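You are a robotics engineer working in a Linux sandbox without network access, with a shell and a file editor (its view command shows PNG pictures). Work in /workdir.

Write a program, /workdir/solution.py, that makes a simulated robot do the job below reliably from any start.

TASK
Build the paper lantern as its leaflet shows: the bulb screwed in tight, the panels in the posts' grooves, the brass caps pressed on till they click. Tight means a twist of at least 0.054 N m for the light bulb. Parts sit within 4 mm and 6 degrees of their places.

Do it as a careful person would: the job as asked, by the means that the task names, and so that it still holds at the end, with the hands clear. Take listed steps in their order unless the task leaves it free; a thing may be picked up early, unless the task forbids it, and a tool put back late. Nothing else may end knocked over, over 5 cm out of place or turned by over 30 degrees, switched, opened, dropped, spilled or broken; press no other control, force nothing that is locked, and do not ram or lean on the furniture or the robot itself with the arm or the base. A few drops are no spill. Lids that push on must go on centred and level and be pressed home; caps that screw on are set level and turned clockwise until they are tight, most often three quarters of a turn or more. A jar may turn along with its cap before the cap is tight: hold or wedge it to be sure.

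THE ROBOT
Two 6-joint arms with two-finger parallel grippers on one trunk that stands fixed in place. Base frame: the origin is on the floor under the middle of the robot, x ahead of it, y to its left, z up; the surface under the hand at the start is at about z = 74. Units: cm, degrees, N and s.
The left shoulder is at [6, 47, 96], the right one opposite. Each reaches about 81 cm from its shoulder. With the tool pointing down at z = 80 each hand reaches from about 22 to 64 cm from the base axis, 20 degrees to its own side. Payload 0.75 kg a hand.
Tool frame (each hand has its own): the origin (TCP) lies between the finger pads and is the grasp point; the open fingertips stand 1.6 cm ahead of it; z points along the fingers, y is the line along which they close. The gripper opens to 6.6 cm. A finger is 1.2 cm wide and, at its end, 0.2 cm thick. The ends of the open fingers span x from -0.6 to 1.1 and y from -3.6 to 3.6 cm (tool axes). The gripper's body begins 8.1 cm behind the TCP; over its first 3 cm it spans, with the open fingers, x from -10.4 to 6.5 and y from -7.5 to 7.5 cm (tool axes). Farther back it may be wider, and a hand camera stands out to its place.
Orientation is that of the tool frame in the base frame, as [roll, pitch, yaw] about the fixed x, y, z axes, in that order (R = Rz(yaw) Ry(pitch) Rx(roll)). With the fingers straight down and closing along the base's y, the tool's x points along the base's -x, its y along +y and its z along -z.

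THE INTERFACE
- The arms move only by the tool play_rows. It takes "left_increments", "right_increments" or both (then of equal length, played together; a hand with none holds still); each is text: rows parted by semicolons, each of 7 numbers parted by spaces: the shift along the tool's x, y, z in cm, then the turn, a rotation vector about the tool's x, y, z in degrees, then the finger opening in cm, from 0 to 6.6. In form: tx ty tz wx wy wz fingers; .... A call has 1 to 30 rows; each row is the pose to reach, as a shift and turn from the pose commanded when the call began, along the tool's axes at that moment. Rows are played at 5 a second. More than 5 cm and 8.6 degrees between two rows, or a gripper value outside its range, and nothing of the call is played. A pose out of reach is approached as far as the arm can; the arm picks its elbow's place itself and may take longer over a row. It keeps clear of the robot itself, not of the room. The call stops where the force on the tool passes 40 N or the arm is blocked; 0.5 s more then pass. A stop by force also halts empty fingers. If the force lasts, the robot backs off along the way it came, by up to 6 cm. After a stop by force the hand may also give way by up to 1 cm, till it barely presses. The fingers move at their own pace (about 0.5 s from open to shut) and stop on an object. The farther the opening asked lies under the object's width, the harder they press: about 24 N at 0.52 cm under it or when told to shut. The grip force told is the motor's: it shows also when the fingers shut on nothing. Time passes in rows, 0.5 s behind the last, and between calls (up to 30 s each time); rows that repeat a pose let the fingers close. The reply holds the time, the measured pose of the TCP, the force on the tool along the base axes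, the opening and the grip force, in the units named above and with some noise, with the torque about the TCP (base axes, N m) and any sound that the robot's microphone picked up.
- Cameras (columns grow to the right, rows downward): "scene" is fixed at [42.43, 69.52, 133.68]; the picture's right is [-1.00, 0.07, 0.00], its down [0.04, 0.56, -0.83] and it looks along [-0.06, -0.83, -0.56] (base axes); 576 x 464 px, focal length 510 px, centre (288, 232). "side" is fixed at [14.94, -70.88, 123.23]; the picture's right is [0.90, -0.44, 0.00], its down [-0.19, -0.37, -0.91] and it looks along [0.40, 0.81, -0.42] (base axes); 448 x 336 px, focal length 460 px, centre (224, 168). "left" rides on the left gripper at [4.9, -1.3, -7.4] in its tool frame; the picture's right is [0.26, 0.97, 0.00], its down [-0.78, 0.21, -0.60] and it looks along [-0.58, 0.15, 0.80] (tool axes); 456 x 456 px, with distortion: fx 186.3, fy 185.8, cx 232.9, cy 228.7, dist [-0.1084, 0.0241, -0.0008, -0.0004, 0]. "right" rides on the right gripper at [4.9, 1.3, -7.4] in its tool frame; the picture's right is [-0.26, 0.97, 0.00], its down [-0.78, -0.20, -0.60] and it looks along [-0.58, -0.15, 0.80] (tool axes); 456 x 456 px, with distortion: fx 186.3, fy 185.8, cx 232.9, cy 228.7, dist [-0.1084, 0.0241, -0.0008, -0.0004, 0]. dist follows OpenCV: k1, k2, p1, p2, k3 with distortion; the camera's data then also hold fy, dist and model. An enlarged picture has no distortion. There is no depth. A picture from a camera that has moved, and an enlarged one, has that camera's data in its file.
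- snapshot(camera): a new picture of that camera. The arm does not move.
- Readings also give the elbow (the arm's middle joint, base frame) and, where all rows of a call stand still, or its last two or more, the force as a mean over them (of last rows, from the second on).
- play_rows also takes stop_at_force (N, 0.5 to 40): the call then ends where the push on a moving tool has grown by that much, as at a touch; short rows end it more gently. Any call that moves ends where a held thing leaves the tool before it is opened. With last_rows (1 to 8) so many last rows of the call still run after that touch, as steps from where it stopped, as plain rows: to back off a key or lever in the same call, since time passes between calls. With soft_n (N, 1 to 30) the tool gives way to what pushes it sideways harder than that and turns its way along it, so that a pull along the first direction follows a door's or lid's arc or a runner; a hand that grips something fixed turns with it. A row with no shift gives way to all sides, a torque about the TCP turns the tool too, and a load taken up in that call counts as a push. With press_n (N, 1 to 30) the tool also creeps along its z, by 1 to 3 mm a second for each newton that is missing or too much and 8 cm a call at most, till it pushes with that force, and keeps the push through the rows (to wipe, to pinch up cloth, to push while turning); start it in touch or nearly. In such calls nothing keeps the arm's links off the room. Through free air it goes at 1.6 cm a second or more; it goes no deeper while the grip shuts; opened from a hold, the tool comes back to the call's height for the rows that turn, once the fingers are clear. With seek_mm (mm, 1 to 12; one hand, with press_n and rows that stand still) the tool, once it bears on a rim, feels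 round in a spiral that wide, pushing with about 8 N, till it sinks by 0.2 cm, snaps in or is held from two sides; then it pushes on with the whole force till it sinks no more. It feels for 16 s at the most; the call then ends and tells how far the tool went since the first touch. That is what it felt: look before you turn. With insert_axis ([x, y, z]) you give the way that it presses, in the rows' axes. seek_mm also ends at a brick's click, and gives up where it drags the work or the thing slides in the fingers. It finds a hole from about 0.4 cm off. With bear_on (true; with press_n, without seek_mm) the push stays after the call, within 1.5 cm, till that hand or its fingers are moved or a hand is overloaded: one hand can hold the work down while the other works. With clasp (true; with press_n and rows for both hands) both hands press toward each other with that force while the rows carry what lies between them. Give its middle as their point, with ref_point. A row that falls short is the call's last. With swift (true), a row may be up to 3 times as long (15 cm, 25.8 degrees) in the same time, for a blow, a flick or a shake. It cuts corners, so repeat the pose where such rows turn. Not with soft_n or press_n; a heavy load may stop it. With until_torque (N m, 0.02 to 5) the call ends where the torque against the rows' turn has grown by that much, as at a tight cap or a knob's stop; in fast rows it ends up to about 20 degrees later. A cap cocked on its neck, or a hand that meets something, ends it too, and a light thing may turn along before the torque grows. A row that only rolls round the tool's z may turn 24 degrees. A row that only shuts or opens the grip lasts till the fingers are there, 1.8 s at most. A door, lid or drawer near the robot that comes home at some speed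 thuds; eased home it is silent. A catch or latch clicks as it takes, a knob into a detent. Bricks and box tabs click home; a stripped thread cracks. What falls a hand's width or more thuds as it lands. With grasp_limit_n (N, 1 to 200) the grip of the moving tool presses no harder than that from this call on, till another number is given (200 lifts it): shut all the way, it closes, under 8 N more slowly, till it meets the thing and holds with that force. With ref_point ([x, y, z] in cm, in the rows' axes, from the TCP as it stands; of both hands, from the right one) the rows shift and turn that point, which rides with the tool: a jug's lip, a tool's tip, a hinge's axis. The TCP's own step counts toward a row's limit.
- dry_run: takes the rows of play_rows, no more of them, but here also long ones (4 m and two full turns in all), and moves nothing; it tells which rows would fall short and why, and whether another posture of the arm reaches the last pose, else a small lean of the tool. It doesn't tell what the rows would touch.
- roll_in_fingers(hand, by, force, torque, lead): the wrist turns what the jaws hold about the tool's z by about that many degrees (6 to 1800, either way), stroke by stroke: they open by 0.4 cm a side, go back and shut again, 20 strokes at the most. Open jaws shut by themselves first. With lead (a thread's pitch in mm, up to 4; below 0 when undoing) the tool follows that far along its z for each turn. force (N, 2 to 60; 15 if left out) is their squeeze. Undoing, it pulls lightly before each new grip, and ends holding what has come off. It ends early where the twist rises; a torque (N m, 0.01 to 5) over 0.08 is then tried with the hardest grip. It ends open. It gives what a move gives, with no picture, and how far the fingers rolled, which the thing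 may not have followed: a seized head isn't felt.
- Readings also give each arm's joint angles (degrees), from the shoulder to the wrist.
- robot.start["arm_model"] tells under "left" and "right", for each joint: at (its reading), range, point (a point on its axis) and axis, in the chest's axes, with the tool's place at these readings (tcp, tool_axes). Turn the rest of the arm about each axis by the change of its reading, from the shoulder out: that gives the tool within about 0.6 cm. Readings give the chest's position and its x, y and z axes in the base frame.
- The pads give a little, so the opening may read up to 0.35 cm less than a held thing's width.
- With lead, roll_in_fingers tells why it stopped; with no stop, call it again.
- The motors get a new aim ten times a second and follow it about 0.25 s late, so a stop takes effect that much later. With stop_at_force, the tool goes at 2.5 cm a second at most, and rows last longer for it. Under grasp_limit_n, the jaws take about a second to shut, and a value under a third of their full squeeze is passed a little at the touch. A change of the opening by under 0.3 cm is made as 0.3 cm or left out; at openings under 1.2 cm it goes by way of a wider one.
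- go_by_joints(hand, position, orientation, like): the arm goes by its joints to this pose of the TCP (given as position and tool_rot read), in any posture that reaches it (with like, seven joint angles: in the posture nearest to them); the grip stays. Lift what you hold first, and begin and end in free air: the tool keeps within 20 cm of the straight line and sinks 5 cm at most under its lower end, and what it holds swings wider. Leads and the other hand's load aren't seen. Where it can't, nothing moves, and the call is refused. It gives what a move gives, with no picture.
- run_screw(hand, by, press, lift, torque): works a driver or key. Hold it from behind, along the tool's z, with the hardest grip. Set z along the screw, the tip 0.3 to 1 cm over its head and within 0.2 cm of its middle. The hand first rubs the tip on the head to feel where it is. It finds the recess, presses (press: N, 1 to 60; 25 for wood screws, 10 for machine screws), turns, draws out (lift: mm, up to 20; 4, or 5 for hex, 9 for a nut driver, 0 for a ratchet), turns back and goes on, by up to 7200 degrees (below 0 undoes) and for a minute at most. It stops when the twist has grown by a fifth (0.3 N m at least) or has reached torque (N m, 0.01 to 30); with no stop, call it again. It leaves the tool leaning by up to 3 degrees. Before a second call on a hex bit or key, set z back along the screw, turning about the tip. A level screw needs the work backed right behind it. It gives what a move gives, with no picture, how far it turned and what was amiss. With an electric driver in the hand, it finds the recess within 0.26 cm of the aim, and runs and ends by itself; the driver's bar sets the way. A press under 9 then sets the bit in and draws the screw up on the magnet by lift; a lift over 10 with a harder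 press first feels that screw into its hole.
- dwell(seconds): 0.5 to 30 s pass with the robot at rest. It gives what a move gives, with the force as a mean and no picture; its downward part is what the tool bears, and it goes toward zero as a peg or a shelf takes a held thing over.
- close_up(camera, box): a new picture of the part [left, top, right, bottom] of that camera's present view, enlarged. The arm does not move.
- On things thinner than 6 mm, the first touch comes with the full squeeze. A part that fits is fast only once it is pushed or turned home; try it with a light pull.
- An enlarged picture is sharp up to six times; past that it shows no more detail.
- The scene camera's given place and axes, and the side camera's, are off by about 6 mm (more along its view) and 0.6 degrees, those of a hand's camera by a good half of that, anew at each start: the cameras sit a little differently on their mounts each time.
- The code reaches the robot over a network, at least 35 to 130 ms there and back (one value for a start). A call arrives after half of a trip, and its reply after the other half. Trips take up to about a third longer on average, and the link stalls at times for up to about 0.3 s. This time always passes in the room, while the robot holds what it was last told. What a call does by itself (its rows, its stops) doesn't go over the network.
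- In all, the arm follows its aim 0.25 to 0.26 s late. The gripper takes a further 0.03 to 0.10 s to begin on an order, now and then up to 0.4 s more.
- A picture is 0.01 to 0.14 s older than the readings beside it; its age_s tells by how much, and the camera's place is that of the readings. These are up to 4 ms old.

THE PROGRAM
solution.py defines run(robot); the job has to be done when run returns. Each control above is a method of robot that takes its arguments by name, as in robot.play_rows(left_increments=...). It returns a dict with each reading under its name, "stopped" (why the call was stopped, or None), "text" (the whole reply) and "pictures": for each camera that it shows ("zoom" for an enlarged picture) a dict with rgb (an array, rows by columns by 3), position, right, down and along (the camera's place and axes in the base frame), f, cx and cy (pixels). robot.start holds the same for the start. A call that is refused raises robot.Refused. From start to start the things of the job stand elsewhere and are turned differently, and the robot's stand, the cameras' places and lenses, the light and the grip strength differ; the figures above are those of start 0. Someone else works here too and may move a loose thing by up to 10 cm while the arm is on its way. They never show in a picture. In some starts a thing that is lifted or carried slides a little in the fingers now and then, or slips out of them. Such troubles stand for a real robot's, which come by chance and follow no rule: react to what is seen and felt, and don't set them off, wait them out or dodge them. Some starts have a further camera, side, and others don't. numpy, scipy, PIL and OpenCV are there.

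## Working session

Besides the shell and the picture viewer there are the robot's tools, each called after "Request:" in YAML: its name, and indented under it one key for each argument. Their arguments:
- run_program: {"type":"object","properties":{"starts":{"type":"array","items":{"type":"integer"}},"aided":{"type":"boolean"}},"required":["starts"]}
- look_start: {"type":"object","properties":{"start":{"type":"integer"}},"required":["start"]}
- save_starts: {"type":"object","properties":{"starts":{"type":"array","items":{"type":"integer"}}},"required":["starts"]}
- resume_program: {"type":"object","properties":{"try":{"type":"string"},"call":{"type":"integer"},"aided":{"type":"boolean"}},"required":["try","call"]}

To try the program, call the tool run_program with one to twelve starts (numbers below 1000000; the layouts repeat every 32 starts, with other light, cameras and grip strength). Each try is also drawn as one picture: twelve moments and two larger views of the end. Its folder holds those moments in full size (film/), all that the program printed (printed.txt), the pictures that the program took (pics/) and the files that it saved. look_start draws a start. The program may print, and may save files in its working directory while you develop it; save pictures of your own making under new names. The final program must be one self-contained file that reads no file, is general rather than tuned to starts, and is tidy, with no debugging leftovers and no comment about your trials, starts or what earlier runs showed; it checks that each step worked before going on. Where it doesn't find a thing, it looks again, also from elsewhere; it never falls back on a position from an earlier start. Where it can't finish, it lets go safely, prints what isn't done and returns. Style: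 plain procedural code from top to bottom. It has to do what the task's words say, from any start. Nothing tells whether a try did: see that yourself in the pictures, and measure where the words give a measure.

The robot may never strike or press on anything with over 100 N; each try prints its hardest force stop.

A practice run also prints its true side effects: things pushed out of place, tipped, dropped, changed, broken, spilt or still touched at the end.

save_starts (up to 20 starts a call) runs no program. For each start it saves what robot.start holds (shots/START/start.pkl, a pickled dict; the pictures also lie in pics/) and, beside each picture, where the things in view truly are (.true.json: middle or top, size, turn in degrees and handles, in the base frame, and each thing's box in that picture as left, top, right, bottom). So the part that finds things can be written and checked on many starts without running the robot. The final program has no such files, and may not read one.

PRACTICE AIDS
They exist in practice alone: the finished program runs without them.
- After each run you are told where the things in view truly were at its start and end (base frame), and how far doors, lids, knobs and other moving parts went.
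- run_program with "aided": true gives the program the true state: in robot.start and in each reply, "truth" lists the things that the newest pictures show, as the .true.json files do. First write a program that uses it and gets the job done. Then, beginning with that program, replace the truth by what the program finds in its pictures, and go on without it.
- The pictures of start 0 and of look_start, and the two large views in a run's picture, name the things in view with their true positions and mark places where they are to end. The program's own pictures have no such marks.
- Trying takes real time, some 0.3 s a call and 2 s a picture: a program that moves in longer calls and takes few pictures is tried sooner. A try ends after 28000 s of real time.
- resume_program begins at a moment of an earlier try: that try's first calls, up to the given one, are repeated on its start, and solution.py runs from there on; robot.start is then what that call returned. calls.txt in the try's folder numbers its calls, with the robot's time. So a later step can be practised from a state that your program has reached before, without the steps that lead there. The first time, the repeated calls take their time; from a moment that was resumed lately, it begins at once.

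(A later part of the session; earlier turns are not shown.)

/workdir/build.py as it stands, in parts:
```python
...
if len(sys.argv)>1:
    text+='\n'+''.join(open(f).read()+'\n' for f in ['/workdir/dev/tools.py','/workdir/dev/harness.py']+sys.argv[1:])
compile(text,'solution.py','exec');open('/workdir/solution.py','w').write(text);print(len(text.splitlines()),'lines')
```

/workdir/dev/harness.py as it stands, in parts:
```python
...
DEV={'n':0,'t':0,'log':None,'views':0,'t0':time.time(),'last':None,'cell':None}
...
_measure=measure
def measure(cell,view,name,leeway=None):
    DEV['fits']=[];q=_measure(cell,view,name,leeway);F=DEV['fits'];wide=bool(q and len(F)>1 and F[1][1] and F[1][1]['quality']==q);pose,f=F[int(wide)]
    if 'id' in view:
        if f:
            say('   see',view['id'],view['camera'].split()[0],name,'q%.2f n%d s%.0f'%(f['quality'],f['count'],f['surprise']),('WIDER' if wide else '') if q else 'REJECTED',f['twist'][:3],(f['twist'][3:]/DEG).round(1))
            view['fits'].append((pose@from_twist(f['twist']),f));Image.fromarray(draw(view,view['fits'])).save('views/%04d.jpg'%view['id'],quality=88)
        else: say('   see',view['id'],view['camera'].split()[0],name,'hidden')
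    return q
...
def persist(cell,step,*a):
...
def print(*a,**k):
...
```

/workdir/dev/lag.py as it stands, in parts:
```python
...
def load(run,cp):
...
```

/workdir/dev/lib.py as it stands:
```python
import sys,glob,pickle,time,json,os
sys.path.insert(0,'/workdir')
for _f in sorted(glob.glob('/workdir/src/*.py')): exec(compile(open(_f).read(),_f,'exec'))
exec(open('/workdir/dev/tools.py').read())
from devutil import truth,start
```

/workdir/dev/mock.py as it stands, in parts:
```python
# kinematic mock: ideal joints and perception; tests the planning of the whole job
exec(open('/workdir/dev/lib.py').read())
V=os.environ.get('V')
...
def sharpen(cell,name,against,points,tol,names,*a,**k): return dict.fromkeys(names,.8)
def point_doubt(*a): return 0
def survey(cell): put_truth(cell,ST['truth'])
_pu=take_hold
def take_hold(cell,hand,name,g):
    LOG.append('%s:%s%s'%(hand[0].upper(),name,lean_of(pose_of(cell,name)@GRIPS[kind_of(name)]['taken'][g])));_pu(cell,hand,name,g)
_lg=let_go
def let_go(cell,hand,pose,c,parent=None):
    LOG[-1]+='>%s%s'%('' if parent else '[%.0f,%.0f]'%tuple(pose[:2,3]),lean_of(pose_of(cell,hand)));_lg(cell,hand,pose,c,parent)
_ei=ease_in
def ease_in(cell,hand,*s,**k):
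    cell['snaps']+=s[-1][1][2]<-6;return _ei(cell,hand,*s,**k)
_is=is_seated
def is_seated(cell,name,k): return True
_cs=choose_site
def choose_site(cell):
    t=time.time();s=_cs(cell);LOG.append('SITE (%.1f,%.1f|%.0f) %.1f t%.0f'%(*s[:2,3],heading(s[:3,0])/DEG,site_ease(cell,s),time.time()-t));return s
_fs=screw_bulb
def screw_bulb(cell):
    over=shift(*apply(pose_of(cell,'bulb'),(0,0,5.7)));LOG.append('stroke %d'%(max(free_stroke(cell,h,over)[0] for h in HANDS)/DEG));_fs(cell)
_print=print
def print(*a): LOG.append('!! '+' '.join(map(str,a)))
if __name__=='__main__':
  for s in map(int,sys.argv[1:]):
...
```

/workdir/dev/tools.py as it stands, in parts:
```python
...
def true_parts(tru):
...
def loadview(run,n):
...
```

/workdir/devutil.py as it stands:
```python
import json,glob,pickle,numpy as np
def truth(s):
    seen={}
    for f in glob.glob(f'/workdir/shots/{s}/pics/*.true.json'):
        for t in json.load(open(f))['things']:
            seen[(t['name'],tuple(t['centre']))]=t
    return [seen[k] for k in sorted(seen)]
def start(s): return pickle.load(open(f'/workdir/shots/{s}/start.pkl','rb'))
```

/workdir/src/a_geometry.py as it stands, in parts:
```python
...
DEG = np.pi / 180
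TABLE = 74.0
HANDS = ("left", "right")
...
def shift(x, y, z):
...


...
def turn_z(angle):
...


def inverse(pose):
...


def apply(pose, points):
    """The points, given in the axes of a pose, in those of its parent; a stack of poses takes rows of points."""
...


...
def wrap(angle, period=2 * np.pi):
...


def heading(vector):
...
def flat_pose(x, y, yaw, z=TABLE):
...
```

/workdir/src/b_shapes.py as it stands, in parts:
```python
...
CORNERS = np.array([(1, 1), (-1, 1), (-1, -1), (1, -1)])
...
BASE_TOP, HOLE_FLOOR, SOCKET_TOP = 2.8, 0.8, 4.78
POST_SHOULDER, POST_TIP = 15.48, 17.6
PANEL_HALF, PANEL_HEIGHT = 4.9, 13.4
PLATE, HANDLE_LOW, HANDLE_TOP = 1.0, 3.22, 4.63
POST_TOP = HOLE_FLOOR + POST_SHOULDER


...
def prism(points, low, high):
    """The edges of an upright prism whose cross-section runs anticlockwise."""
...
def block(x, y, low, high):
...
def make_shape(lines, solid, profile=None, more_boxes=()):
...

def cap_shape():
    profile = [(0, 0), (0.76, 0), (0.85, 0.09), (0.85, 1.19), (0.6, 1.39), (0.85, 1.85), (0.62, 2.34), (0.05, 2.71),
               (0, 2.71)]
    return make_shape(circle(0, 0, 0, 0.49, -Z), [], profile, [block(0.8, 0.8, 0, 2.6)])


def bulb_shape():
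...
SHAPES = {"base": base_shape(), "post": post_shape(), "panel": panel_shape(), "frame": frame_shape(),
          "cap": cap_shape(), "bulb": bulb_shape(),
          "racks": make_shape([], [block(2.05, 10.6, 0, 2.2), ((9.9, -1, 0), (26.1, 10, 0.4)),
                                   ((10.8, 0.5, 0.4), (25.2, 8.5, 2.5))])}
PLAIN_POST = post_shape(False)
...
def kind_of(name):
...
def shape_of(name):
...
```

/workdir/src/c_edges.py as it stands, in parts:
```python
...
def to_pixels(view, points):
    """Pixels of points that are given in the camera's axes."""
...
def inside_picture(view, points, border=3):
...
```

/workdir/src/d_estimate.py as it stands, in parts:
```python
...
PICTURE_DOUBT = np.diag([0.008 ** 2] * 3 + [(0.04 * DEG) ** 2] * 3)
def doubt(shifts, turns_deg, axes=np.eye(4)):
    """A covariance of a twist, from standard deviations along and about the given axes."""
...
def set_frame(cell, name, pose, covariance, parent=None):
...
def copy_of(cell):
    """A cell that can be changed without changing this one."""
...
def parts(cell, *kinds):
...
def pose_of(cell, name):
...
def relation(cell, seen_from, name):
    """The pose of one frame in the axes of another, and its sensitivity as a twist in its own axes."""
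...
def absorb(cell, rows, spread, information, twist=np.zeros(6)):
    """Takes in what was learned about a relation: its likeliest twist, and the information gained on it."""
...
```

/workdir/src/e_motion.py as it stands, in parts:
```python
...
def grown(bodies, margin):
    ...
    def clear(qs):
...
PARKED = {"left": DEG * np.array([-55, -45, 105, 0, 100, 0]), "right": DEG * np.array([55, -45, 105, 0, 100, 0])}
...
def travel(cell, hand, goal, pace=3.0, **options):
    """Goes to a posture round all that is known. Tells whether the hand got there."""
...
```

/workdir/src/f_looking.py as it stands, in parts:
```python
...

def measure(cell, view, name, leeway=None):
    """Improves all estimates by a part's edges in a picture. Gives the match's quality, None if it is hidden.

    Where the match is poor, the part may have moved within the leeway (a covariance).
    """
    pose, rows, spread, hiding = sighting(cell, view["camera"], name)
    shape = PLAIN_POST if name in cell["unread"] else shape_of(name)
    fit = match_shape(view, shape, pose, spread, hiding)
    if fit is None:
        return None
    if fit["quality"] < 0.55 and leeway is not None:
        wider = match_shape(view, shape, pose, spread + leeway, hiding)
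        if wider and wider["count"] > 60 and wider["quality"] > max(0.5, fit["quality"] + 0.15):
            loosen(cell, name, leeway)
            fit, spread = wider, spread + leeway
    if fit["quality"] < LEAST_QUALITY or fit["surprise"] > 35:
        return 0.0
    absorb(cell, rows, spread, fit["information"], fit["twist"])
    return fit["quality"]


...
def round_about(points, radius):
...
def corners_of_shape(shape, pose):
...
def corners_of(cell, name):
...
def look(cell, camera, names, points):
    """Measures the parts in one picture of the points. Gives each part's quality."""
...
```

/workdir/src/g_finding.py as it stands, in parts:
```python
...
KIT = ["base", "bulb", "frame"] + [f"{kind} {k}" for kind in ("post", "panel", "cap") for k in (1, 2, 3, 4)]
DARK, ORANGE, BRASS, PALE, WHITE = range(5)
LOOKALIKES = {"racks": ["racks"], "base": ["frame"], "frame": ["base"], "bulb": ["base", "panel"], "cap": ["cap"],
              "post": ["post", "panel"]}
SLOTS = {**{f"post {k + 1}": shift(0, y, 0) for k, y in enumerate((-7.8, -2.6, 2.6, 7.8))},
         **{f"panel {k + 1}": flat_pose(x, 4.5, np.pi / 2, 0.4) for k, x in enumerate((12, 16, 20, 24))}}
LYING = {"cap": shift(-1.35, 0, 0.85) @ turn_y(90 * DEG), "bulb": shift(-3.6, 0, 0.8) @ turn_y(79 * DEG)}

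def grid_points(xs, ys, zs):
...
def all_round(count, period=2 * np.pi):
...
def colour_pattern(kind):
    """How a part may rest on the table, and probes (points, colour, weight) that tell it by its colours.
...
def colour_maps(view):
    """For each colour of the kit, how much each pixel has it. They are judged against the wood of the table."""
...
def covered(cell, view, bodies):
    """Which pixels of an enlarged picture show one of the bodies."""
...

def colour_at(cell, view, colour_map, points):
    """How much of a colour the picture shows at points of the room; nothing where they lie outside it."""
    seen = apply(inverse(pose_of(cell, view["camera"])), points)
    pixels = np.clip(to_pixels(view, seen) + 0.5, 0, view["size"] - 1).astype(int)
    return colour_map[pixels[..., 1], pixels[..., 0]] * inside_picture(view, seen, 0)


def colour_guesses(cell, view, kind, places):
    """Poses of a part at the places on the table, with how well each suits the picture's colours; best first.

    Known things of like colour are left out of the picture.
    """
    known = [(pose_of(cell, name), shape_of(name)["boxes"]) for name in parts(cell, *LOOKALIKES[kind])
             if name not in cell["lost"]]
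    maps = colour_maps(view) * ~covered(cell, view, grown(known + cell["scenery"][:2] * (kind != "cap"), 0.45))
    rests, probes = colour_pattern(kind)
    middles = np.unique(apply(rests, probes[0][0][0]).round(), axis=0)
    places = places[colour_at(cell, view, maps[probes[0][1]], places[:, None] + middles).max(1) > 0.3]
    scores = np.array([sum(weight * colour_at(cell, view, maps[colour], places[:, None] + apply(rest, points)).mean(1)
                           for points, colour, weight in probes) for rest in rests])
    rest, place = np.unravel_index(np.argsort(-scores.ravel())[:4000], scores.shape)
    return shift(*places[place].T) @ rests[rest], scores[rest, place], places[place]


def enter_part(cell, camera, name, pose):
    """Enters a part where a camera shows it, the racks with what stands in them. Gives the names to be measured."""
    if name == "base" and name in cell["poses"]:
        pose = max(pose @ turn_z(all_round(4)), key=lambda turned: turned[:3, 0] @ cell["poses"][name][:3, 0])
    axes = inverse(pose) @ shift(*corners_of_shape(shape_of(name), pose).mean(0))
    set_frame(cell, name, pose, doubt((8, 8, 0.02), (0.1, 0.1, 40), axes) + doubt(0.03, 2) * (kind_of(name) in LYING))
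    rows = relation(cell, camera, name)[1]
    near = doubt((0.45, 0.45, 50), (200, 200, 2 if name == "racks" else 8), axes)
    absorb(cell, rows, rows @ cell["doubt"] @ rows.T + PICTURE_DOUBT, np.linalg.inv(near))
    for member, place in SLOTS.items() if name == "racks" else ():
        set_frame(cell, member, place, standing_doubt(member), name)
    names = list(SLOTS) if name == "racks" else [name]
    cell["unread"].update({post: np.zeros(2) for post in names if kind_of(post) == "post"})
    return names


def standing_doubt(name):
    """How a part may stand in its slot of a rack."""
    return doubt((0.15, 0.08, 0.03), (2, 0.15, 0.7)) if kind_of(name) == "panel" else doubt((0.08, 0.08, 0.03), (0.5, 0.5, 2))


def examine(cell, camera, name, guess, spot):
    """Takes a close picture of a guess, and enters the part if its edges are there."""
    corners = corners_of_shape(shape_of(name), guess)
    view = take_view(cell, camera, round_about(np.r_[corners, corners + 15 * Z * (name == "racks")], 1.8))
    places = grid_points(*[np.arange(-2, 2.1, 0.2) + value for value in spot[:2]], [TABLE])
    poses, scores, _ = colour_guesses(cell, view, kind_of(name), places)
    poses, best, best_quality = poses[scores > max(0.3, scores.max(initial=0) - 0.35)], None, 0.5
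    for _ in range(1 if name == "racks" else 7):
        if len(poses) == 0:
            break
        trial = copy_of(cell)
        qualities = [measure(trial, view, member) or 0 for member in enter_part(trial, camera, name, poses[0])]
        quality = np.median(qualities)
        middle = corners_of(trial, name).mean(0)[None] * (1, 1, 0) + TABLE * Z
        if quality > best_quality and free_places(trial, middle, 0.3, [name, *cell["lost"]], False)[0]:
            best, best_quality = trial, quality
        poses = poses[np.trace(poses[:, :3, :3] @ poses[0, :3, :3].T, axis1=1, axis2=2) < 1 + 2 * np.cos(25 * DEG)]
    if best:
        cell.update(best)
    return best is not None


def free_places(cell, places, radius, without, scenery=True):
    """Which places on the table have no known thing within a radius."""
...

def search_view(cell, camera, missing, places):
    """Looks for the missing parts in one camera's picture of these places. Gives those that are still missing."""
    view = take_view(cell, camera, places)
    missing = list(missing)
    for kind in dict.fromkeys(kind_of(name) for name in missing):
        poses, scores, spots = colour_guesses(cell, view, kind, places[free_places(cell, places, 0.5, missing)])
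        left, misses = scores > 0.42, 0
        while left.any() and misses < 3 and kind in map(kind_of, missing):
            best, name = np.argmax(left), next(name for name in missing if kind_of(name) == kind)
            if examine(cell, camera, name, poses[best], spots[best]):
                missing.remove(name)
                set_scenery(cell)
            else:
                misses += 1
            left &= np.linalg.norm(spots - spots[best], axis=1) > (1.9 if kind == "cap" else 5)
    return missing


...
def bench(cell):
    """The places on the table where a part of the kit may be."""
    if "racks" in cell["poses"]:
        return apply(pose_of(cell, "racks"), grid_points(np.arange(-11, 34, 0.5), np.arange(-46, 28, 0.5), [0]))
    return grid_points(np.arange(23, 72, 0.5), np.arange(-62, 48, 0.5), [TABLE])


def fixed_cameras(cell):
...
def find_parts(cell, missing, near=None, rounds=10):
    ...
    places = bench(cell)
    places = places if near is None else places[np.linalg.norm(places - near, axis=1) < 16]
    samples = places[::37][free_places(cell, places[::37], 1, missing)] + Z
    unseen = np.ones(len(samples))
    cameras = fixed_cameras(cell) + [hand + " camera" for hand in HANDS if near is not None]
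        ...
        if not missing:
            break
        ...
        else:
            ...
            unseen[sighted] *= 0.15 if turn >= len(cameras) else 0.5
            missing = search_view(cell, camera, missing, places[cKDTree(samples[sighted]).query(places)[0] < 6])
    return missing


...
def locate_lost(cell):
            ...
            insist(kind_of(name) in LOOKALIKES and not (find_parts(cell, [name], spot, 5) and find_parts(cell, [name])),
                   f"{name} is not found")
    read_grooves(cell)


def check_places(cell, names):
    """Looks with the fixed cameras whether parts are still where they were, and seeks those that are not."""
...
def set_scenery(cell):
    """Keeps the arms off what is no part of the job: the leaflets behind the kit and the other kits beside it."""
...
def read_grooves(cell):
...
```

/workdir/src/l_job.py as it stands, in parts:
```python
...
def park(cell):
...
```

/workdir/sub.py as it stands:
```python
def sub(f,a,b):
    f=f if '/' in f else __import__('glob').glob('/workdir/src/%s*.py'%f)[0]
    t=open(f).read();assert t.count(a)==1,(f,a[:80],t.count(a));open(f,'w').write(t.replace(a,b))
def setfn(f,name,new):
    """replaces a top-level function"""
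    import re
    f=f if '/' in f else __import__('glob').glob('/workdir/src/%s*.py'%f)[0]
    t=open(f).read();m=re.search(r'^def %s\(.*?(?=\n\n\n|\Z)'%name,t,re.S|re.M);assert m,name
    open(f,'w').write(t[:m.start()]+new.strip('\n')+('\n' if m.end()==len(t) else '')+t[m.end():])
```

View /tmp/m.png

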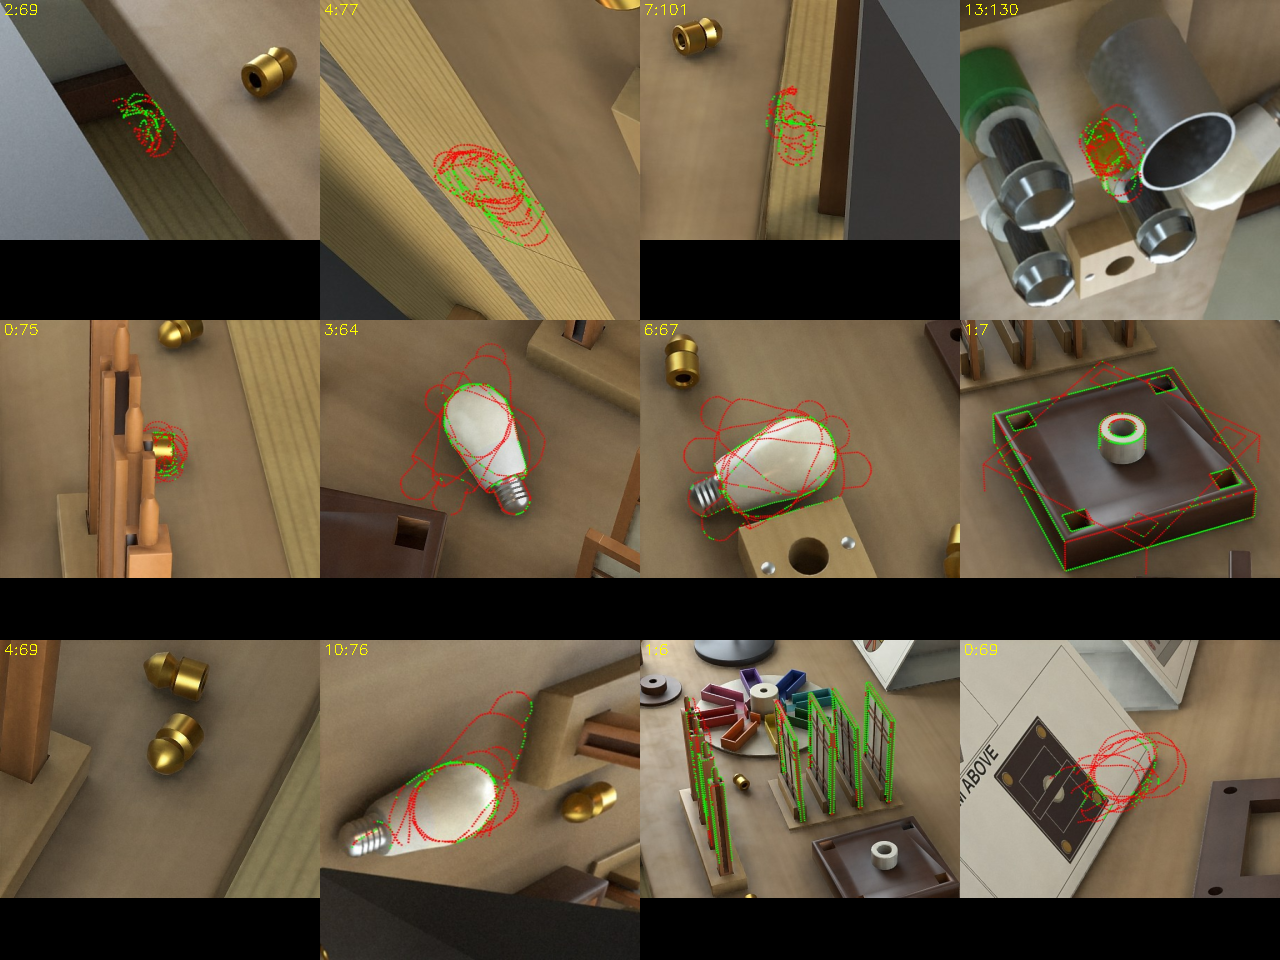

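```bash
cd /workdir && grep -h -E "see 7 " runs/024_start1/log.txt; grep -h "see 64 " runs/024_start3/log.txt;grep -h "see 67 " runs/024_start6/log.txt; cat > dev/t_exam.py <<'E'
# re-runs examine on all saved examine views of some runs
exec(open('/workdir/dev/lib.py').read())
import re
from multiprocessing import Pool
def cases(runs):
    out=[]
    for run in runs:
      for f in sorted(glob.glob(f'/workdir/runs/{run}_start*/log.txt')):
        d=f.split('/')[-2];s=int(d.split('start')[1])%32
        if d=='023_start0' or d in('024_start1','024_start5'): lim=12
        else: lim=140
        for l in open(f):
            m=re.match(r'\[(\d+) \d+s\] +-> examine (\w+) camera ([a-z]+ ?\d?) +\[ *(\S+) +(\S+) *\] (True|False)',l)
            if m and int(m[1])<lim: out.append((d,s,int(m[1]),m[3].strip(),float(m[4]),float(m[5]),m[6]))
    return out
def one(case):
    global take_view,measure
    d,s,n,name,x,y,old=case;c,v=loadview(d+'/',n) if 0 else (None,None)
    c,v=pickle.load(open(f'/workdir/runs/{d}/views/%04d.pkl'%n,'rb'));P=np.zeros((216,216));k=len(c['doubt']);P[:k,:k]=c['doubt'];c['doubt']=P
    take_view=lambda *a:v
    if 'racks' in c['poses']: set_scenery(c)
    kind=kind_of(name);T=true_parts(truth(s));mid=lambda T:corners_of_shape(SHAPES[kind],T).mean(0)
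    near=min((np.linalg.norm(mid(T[o])[:2]-(x,y)) for o in T if kind_of(o)==kind),default=0)
    DBG.clear();r=examine(c,v['camera'],name,np.eye(4),np.array([x,y,TABLE]))
    e=a=0
    if r and kind!='racks':
        U=min((T[o] for o in T if kind_of(o)==kind),key=lambda U:np.linalg.norm(mid(U)-mid(pose_of(c,name))));e=np.linalg.norm((mid(U)-mid(pose_of(c,name)))[:2])
        ax=2 if kind in LYING else 0;a=wrap(heading(pose_of(c,name)[:3,ax])-heading(U[:3,ax]),{'base':np.pi/2,'frame':np.pi}.get(kind,2*np.pi))/DEG
    return '%s %s:%d %s %s near %.1f -> %s e%.1f a%.0f %s'%('WRONG' if r and (e>1.6 or abs(a)>12) else 'good' if r else 'MISS' if near<3.5 else 'none',d[2:].replace('_start','/'),n,v['camera'][:5],kind,near,r,e,a,' '.join(DBG))
DBG=[]
_ms=match_shape
def match_shape(*a,**k):
    f=_ms(*a,**k)
    if f and f['quality']>.38: DBG.append('q%.2f/n%d/s%.0f'%(f['quality'],f['count'],f['surprise']))
    return f
if __name__=='__main__':
    with Pool(2) as p: R=p.map(one,cases(sys.argv[1:]),4)
    open('/tmp/exam.txt','w').write('\n'.join(sorted(R))+'\n')
    from collections import Counter;print(Counter(r.split()[0] for r in R))
    print('\n'.join(r[:170] for r in sorted(R) if r[0] in 'WM'))
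E
time OMP_NUM_THREADS=1 python3 dev/t_exam.py 023 024; grep "^good" /tmp/exam.txt | grep -E "cap|bulb" | awk '{m=0;for(i=11;i<=NF;i++){q=substr($i,2,4)+0;if(q>m)m=q};printf "%s%.2f ",substr($4,1,1),m}' | tr ' ' '\n' | sort | tr '\n' ' '
```

```text
[7 8s]    see 7 scene base q0.63 n744 s75 REJECTED [-0.86 -1.82  1.28] [-0.2  0.3  2.8]
[7 8s]    see 7 scene base q0.57 n746 s44 REJECTED [-1.28 -0.3   0.8 ] [ 0.6 -0.1 12.9]
[7 8s]    see 7 scene base q0.16 n591 s6 REJECTED [-0.55 -0.28 -0.06] [ 0.2 -0.3 -5.7]
[64 129s]    see 64 scene bulb q0.44 n188 s3  [-0.06 -0.68 -0.28] [-10.   -1.4   0.7]
[64 129s]    see 64 scene bulb q0.25 n155 s1 REJECTED [0.06 0.51 0.31] [ 4.2  0.3 -0.7]
[64 129s]    see 64 scene bulb q0.16 n173 s4 REJECTED [-0.06  1.01 -0.31] [ 2.6  1.  -0.6]
[64 129s]    see 64 scene bulb q0.15 n146 s4 REJECTED [-0.15 -0.42 -0.74] [-5.  -1.8  0.9]
[64 129s]    see 64 scene bulb q0.44 n187 s8  [0.01 1.23 0.13] [19.4 -2.  -1.9]
[64 129s]    see 64 scene bulb q0.15 n166 s5 REJECTED [0.1  1.25 0.52] [ 9.9  0.8 -1.7]
[64 129s]    see 64 scene bulb q0.10 n188 s2 REJECTED [-0.07  0.37 -0.34] [-2.5 -1.   0.5]
[67 151s]    see 67 scene bulb q0.49 n208 s4  [-0.16 -0.46 -0.76] [-2.4  0.3  0.9]
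[67 151s]    see 67 scene bulb q0.24 n176 s5 REJECTED [ 0.19 -0.49  0.88] [-6.6 -1.   0.7]
[67 151s]    see 67 scene bulb q0.23 n194 s4 REJECTED [0.06 0.12 0.3 ] [-8.7  0.1  1.6]
[67 151s]    see 67 scene bulb q0.19 n183 s4 REJECTED [-0.16 -0.04 -0.79] [-5.3  1.3  1.3]
[67 151s]    see 67 scene bulb q0.18 n171 s2 REJECTED [0.12 0.18 0.62] [ 4.4 -0.6 -0.4]
[67 151s]    see 67 scene bulb q0.21 n213 s6 REJECTED [-0.15  0.34 -0.74] [10.6 -1.6 -1.9]
[67 151s]    see 67 scene bulb q0.18 n197 s0 REJECTED [-0.02 -0.35 -0.1 ] [-3.2 -0.6  0.6]
Counter({'none': 94, 'good': 78, 'MISS': 17, 'WRONG': 4})
MISS 3/13:59 side  cap near 1.3 -> False e0.0 a0 
MISS 3/13:60 side  cap near 1.9 -> False e0.0 a0 
MISS 3/1:52 scene bulb near 0.4 -> False e0.0 a0 q0.48/n138/s10
MISS 3/1:58 side  cap near 1.6 -> False e0.0 a0 
MISS 3/1:6 scene racks near 0.0 -> False e0.0 a0 q0.65/n21/s0 q0.39/n324/s13
MISS 3/5:60 scene cap near 0.2 -> False e0.0 a0 
MISS 3/5:62 side  bulb near 2.3 -> False e0.0 a0 
MISS 3/5:65 side  cap near 0.3 -> False e0.0 a0 q0.43/n58/s4 q0.40/n54/s5
MISS 3/5:67 side  cap near 1.9 -> False e0.0 a0 
MISS 3/5:82 left  cap near 1.7 -> False e0.0 a0 
MISS 4/0:7 scene base near 2.6 -> False e0.0 a0 q0.64/n596/s37
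MISS 4/0:73 scene cap near 0.3 -> False e0.0 a0 q0.45/n70/s12
MISS 4/0:75 scene cap near 0.6 -> False e0.0 a0 
MISS 4/0:76 scene cap near 1.6 -> False e0.0 a0 
MISS 4/1:7 scene base near 0.6 -> False e0.0 a0 q0.63/n744/s75 q0.57/n746/s44
MISS 4/4:69 scene cap near 1.7 -> False e0.0 a0 
MISS 4/6:67 scene bulb near 2.7 -> False e0.0 a0 q0.47/n208/s4
WRONG 4/13:130 right cap near 27.2 -> True e28.0 a-147 q0.51/n62/s6
WRONG 4/13:7 scene base near 1.2 -> True e1.6 a-0 q0.72/n512/s12 q0.69/n512/s14
WRONG 4/2:69 side  cap near 6.7 -> True e8.6 a149 q0.56/n31/s4 q0.38/n38/s3 q0.50/n34/s1 q0.41/n29/s3 q0.44/n48/s2
WRONG 4/7:101 side  cap near 9.6 -> True e8.8 a-43 q0.65/n32/s9 q0.46/n26/s1
b0.50 b0.61 b0.64 b0.64 b0.69 b0.69 b0.73 b0.76 b0.83 c0.56 c0.64 c0.64 c0.65 c0.66 c0.66 c0.67 c0.69 c0.69 c0.70 c0.72 c0.73 c0.74 c0.75 c0.75 c0.75 c0.77 c0.78 c0.80 c0.80 c0.81 c0.82 c0.82 c0.83 c0.84 c0.84 c0.87 c0.87 c0.88 c0.89 c0.90 
real	0m24.336s
user	0m46.873s
sys	0m0.353s
```

```bash
cd /workdir && cat > /tmp/ed3.py <<'E'
import sys;sys.path.insert(0,'/workdir')
from sub import *
sub('b_','''def cap_shape():''','''def racks_shape():
    """The racks of the posts and the panels. They are known by the outlines of what stands in them."""
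    lines, solid = [], []
    for name, place in SLOTS.items():
        half, top = ((0.8, 0.8), POST_SHOULDER) if "post" in name else ((0.25, PANEL_HALF), PANEL_HEIGHT + 0.4)
        lines += prism(place[:2, 3] + CORNERS * half, 2.2, top)
        solid.append((np.r_[place[:2, 3] - half, 0], np.r_[place[:2, 3] + half, top]))
    wood = [block(2.05, 10.6, 0, 2.2), ((9.9, -1, 0), (26.1, 10, 0.4)), ((10.8, 0.5, 0.4), (25.2, 8.5, 2.5))]
    return dict(make_shape(lines, solid), boxes=np.array(wood))


def cap_shape():''')
sub('b_','''          "cap": cap_shape(), "bulb": bulb_shape(),
          "racks": make_shape([], [block(2.05, 10.6, 0, 2.2), ((9.9, -1, 0), (26.1, 10, 0.4)),
                                   ((10.8, 0.5, 0.4), (25.2, 8.5, 2.5))])}''','''          "cap": cap_shape(), "bulb": bulb_shape(), "racks": racks_shape()}''')
S='''SLOTS = {**{f"post {k + 1}": shift(0, y, 0) for k, y in enumerate((-7.8, -2.6, 2.6, 7.8))},
         **{f"panel {k + 1}": flat_pose(x, 4.5, np.pi / 2, 0.4) for k, x in enumerate((12, 16, 20, 24))}}
'''
sub('g_',S,'');sub('b_','POST_TOP = HOLE_FLOOR + POST_SHOULDER\n','POST_TOP = HOLE_FLOOR + POST_SHOULDER\n'+S)
setfn('g_','colour_at','''def unexplained_colours(cell, view, kind):
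    """The picture's colour maps without the known things that look like a kind of part."""
    known = [(pose_of(cell, name), shape_of(name)["boxes"]) for name in parts(cell, *LOOKALIKES[kind])
             if name not in cell["lost"]]
    known = grown(known, 0.45) + grown(cell["scenery"][:2], 1.5) * (kind != "cap")
    return colour_maps(view) * ~covered(cell, view, known + [(pose, boxes[:1]) for pose, boxes in cell["scenery"][2:]] * (kind == "cap"))


def colour_at(cell, view, colour_map, points):
    """How much of a colour the picture shows at points of the room; nothing where they lie outside it."""
    seen = apply(inverse(pose_of(cell, view["camera"])), points)
    pixels = np.clip(to_pixels(view, seen) + 0.5, 0, view["size"] - 1).astype(int)
    return colour_map[pixels[..., 1], pixels[..., 0]] * inside_picture(view, seen, 0)


def colour_score(cell, view, maps, probes, poses):
    return sum(weight * colour_at(cell, view, maps[colour], apply(poses, points)).mean(-1)
               for points, colour, weight in probes)
''')
setfn('g_','colour_guesses','''def colour_guesses(cell, view, maps, kind, places):
    """Poses of a part at the places on the table, with how well each suits the picture's colours; best first."""
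    rests, probes = colour_pattern(kind)
    middles = np.unique(apply(rests, probes[0][0][0]).round(), axis=0)
    places = places[colour_at(cell, view, maps[probes[0][1]], places[:, None] + middles).max(1) > 0.3]
    scores = np.array([colour_score(cell, view, maps, probes, shift(*places.T) @ rest) for rest in rests])
    rest, place = np.unravel_index(np.argsort(-scores.ravel())[:6000], scores.shape)
    return shift(*places[place].T) @ rests[rest], scores[rest, place], places[place]
''')
setfn('g_','enter_part','''def enter_part(cell, camera, name, pose):
    """Enters a part about where a camera shows it."""
    if name == "base" and name in cell["poses"]:
        pose = max(pose @ turn_z(all_round(4)), key=lambda turned: turned[:3, 0] @ cell["poses"][name][:3, 0])
    corners = corners_of_shape(shape_of(name), pose)
    axes, error = inverse(pose) @ shift(*corners.mean(0)), min(0.3 + 0.05 * np.ptp(corners, axis=0).max(), 1.2)
    set_frame(cell, name, pose, doubt((8, 8, 0.02), (0.1, 0.1, 40), axes) + doubt(0.03, 2) * (kind_of(name) in LYING))
    rows = relation(cell, camera, name)[1]
    near = doubt((error, error, 50), (200, 200, 2 if name == "racks" else 9), axes)
    absorb(cell, rows, rows @ cell["doubt"] @ rows.T + PICTURE_DOUBT, np.linalg.inv(near))
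    if kind_of(name) == "post":
        cell["unread"][name] = np.zeros(2)


def fill_racks(cell):
    for name, place in SLOTS.items():
        loose = doubt((0.15, 0.08, 0.03), (2, 0.15, 0.7)) if "panel" in name else doubt((0.08, 0.08, 0.03), (0.5, 0.5, 2))
        set_frame(cell, name, place, loose, "racks")
    cell["unread"] = {post: np.zeros(2) for post in parts(cell, "post")}
''')
import re
t=open('/workdir/src/g_finding.py').read()
t=re.sub(r'def standing_doubt\(name\):.*?\n\n\n','',t,flags=re.S);open('/workdir/src/g_finding.py','w').write(t)
setfn('g_','examine','''def examine(cell, camera, name, guess, spot):
    """Takes a close picture of a guess, and enters the part if both its edges and its colours are there."""
    kind, corners = kind_of(name), corners_of_shape(shape_of(name), guess)
    view = take_view(cell, camera, round_about(np.r_[corners, corners + 15 * Z * (name == "racks")], 1.8))
    maps, probes = unexplained_colours(cell, view, kind), colour_pattern(kind)[1]
    places = grid_points(*[np.arange(-2, 2.1, 0.2) + value for value in spot[:2]], [TABLE])
    poses, scores, _ = colour_guesses(cell, view, maps, kind, places)
    poses, best, best_merit = poses[scores > max(0.3, scores.max(initial=0) - 0.4)], None, LEAST_MERIT
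    for _ in range(12):
        if len(poses) == 0:
            break
        trial = copy_of(cell)
        enter_part(trial, camera, name, poses[0])
        quality = measure(trial, view, name, least_count=45) or 0
        merit = quality + 0.5 * colour_score(trial, view, maps, probes, pose_of(trial, name))
        middle = corners_of(trial, name).mean(0)[None] * (1, 1, 0) + TABLE * Z
        if quality and merit > best_merit and free_places(trial, middle, 0.3, [name, *cell["lost"]], False)[0]:
            best, best_merit = trial, merit
        poses = poses[np.trace(poses[:, :3, :3] @ poses[0, :3, :3].T, axis1=1, axis2=2) < 1 + 2 * np.cos(20 * DEG)]
    if best:
        cell.update(best)
    return best is not None
''')
sub('g_','LOOKALIKES = {','LEAST_MERIT = 0.8\nLOOKALIKES = {')
sub('f_','def measure(cell, view, name, leeway=None):','def measure(cell, view, name, leeway=None, least_count=0):')
sub('f_','    if fit is None:\n        return None\n    if fit["quality"] < 0.55','    if fit is None or fit["count"] < least_count:\n        return None\n    if fit["quality"] < 0.55')
sub('dev/harness.py','''def measure(cell,view,name,leeway=None):
    DEV['fits']=[];q=_measure(cell,view,name,leeway)''','''def measure(cell,view,name,leeway=None,**k):
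    DEV['fits']=[];q=_measure(cell,view,name,leeway,**k)''')
setfn('g_','search_view','''def search_view(cell, camera, missing, places):
    """Looks for the missing parts in one camera's picture of these places. Gives those that are still missing."""
    view = take_view(cell, camera, places)
    missing = list(missing)
    for kind in dict.fromkeys(kind_of(name) for name in missing):
        poses, scores, spots = colour_guesses(cell, view, unexplained_colours(cell, view, kind), kind,
                                              places[free_places(cell, places, 0.5, missing)])
        left, misses = scores > 0.42, 0
        while left.any() and misses < 3 and kind in map(kind_of, missing):
            best, name = np.argmax(left), next(name for name in missing if kind_of(name) == kind)
            if examine(cell, camera, name, poses[best], spots[best]):
                missing.remove(name)
            else:
                misses += 1
            left &= np.linalg.norm(spots - spots[best], axis=1) > (2.4 if kind == "cap" else 5)
    return missing
''')
sub('g_','np.arange(-11, 34, 0.5), np.arange(-46, 28, 0.5)','np.arange(-9, 34, 0.5), np.arange(-46, 28, 0.5)')
sub('g_','''    samples = places[::37][free_places(cell, places[::37], 1, missing)] + Z
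''','''    samples = cell["random"].permutation(places)[::20]
    samples = samples[free_places(cell, samples, 1, missing)] + Z
''')
sub('g_','query(places)[0] < 6]','query(places)[0] < 5]')
sub('g_','''                   f"{name} is not found")
    read_grooves(cell)
''','''                   f"{name} is not found")
        if name in cell["unread"]:
            read_grooves(cell)
''')
setfn('l_','survey','''def survey(cell):
    """Finds the kit, and learns from the base where the hands and the cameras really are."""
    persist(cell, find, ["base"])
    for camera in fixed_cameras(cell):
        look(cell, camera, ["base"], round_about(corners_of(cell, "base"), 3))
    persist(cell, find, ["racks"])
    set_scenery(cell)
    fill_racks(cell)
    for camera in fixed_cameras(cell):
        look(cell, camera, list(SLOTS), round_about(np.concatenate([corners_of(cell, name) for name in SLOTS]), 2))
    for hand in HANDS:
        persist(cell, calibrate, hand)
        travel(cell, hand, PARKED[hand])
    persist(cell, read_grooves)
    park(cell)
    set_scenery(cell)
    persist(cell, check_places, ["base"])
    persist(cell, find, KIT)
''')
sub('dev/t_exam.py','''DBG=[]
''','''DBG=[]
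_cs=colour_score
def colour_score(c,v,m,p,poses):
    r=_cs(c,v,m,p,poses)
    if poses.ndim==2 and DBG and DBG[-1][-1]=='/': DBG[-1]+='c%.2f'%r
    return r
''')
sub('dev/t_exam.py',"'q%.2f/n%d/s%.0f'","'q%.2f/n%d/s%.0f/'")
sub('dev/mock.py','def point_doubt(*a): return 0','def point_doubt(*a): return 0\ndef check_places(*a): pass')
E
python3 /tmp/ed3.py; time OMP_NUM_THREADS=1 python3 dev/t_exam.py 023 024; cat > /tmp/st.py <<'E'
import re
for cls in ('good','none'):
  o=[]
  for l in open('/tmp/exam.txt'):
    if l.startswith(cls):
        f=[(float(a),float(c)) for a,c in re.findall(r'q([\d.]+)/n\d+/s\d+/c(-?[\d.]+)',l)]
        if f: q,c=max(f,key=lambda x:x[0]+.5*x[1]);o.append((q+.5*c,'%s%.2f+%.2f'%(l.split()[3][:2],q,c)))
  print(cls,*[x for _,x in (sorted(o)[:25] if cls=='good' else sorted(o)[::-1][:12])])
E
python3 /tmp/st.py
```

```text
Counter({'none': 92, 'good': 84, 'MISS': 14, 'WRONG': 3})
MISS 3/13:59 side  cap near 1.3 -> False e0.0 a0 
MISS 3/13:60 side  cap near 1.9 -> False e0.0 a0 
MISS 3/1:58 side  cap near 1.6 -> False e0.0 a0 
MISS 3/1:6 scene racks near 0.0 -> False e0.0 a0 
MISS 3/5:60 scene cap near 0.2 -> False e0.0 a0 
MISS 3/5:62 side  bulb near 2.3 -> False e0.0 a0 
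MISS 3/5:67 side  cap near 1.9 -> False e0.0 a0 
MISS 3/5:82 left  cap near 1.7 -> False e0.0 a0 
MISS 4/0:75 scene cap near 0.6 -> False e0.0 a0 q0.80/n33/s5/c0.61
MISS 4/0:76 scene cap near 1.6 -> False e0.0 a0 
MISS 4/10:73 scene cap near 1.7 -> False e0.0 a0 q0.84/n44/s5/c0.98 q0.39/n36/s3/c0.90
MISS 4/1:6 scene racks near 0.0 -> False e0.0 a0 q0.43/n949/s2/c0.66
MISS 4/1:7 scene base near 0.6 -> False e0.0 a0 q0.71/n747/s67/c1.07 q0.58/n747/s38/c0.89
MISS 4/4:69 scene cap near 1.7 -> False e0.0 a0 
WRONG 3/5:65 side  cap near 0.3 -> True e0.2 a14 q0.43/n56/s4/c0.75 q0.75/n72/s4/c0.80 q0.83/n59/s11/c0.79 q0.42/n61/s9/c0.95
WRONG 4/13:7 scene base near 1.2 -> True e1.6 a-0 q0.72/n512/s10/c0.92 q0.69/n512/s12/c0.93
WRONG 4/2:69 side  cap near 6.7 -> True e7.6 a25 q0.40/n48/s2/c0.94 q0.55/n23/s2/c0.87 q0.43/n37/s3/c0.85 q0.47/n48/s2/c0.67 q0.62/n26/s5/c0.82 q0.49/n22/s2/c0.81
good fr0.67+0.31 ba0.61+0.45 ra0.45+0.77 ra0.45+0.81 ra0.44+0.85 ra0.51+0.71 ra0.43+0.88 ra0.44+0.86 ra0.47+0.82 ra0.48+0.84 ra0.50+0.88 ba0.57+0.75 ra0.54+0.81 bu0.49+0.96 bu0.65+0.65 ra0.51+0.95 ba0.68+0.64 bu0.50+1.00 bu0.54+0.92 ba0.66+0.69 ra0.55+0.91 ba0.62+0.78 bu0.76+0.50 bu0.73+0.58 ca0.65+0.75
none ca0.70+0.50 bu0.64+0.49 ca0.48+0.70 ca0.54+0.54 bu0.40+0.78 bu0.48+0.58 ca0.39+0.73 ca0.42+0.66 ca0.38+0.70 ca0.48+0.47 ca0.52+0.35 fr0.54+0.29
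real	0m28.207s
user	0m54.695s
sys	0m0.330s
```

```bash
cd /workdir && ls && wc -l src/*
```

```text
__pycache__
build.py
dev
devutil.py
lg
mockall
mont.py
pics
runs
shots
solution.py
src
start0
sub.py
vw
   175 src/a_geometry.py
   160 src/b_shapes.py
   231 src/c_edges.py
   181 src/d_estimate.py
   245 src/e_motion.py
   208 src/f_looking.py
   350 src/g_finding.py
   169 src/h_grips.py
   201 src/i_handling.py
   280 src/j_steps.py
   120 src/k_site.py
   130 src/l_job.py
  2450 total
```

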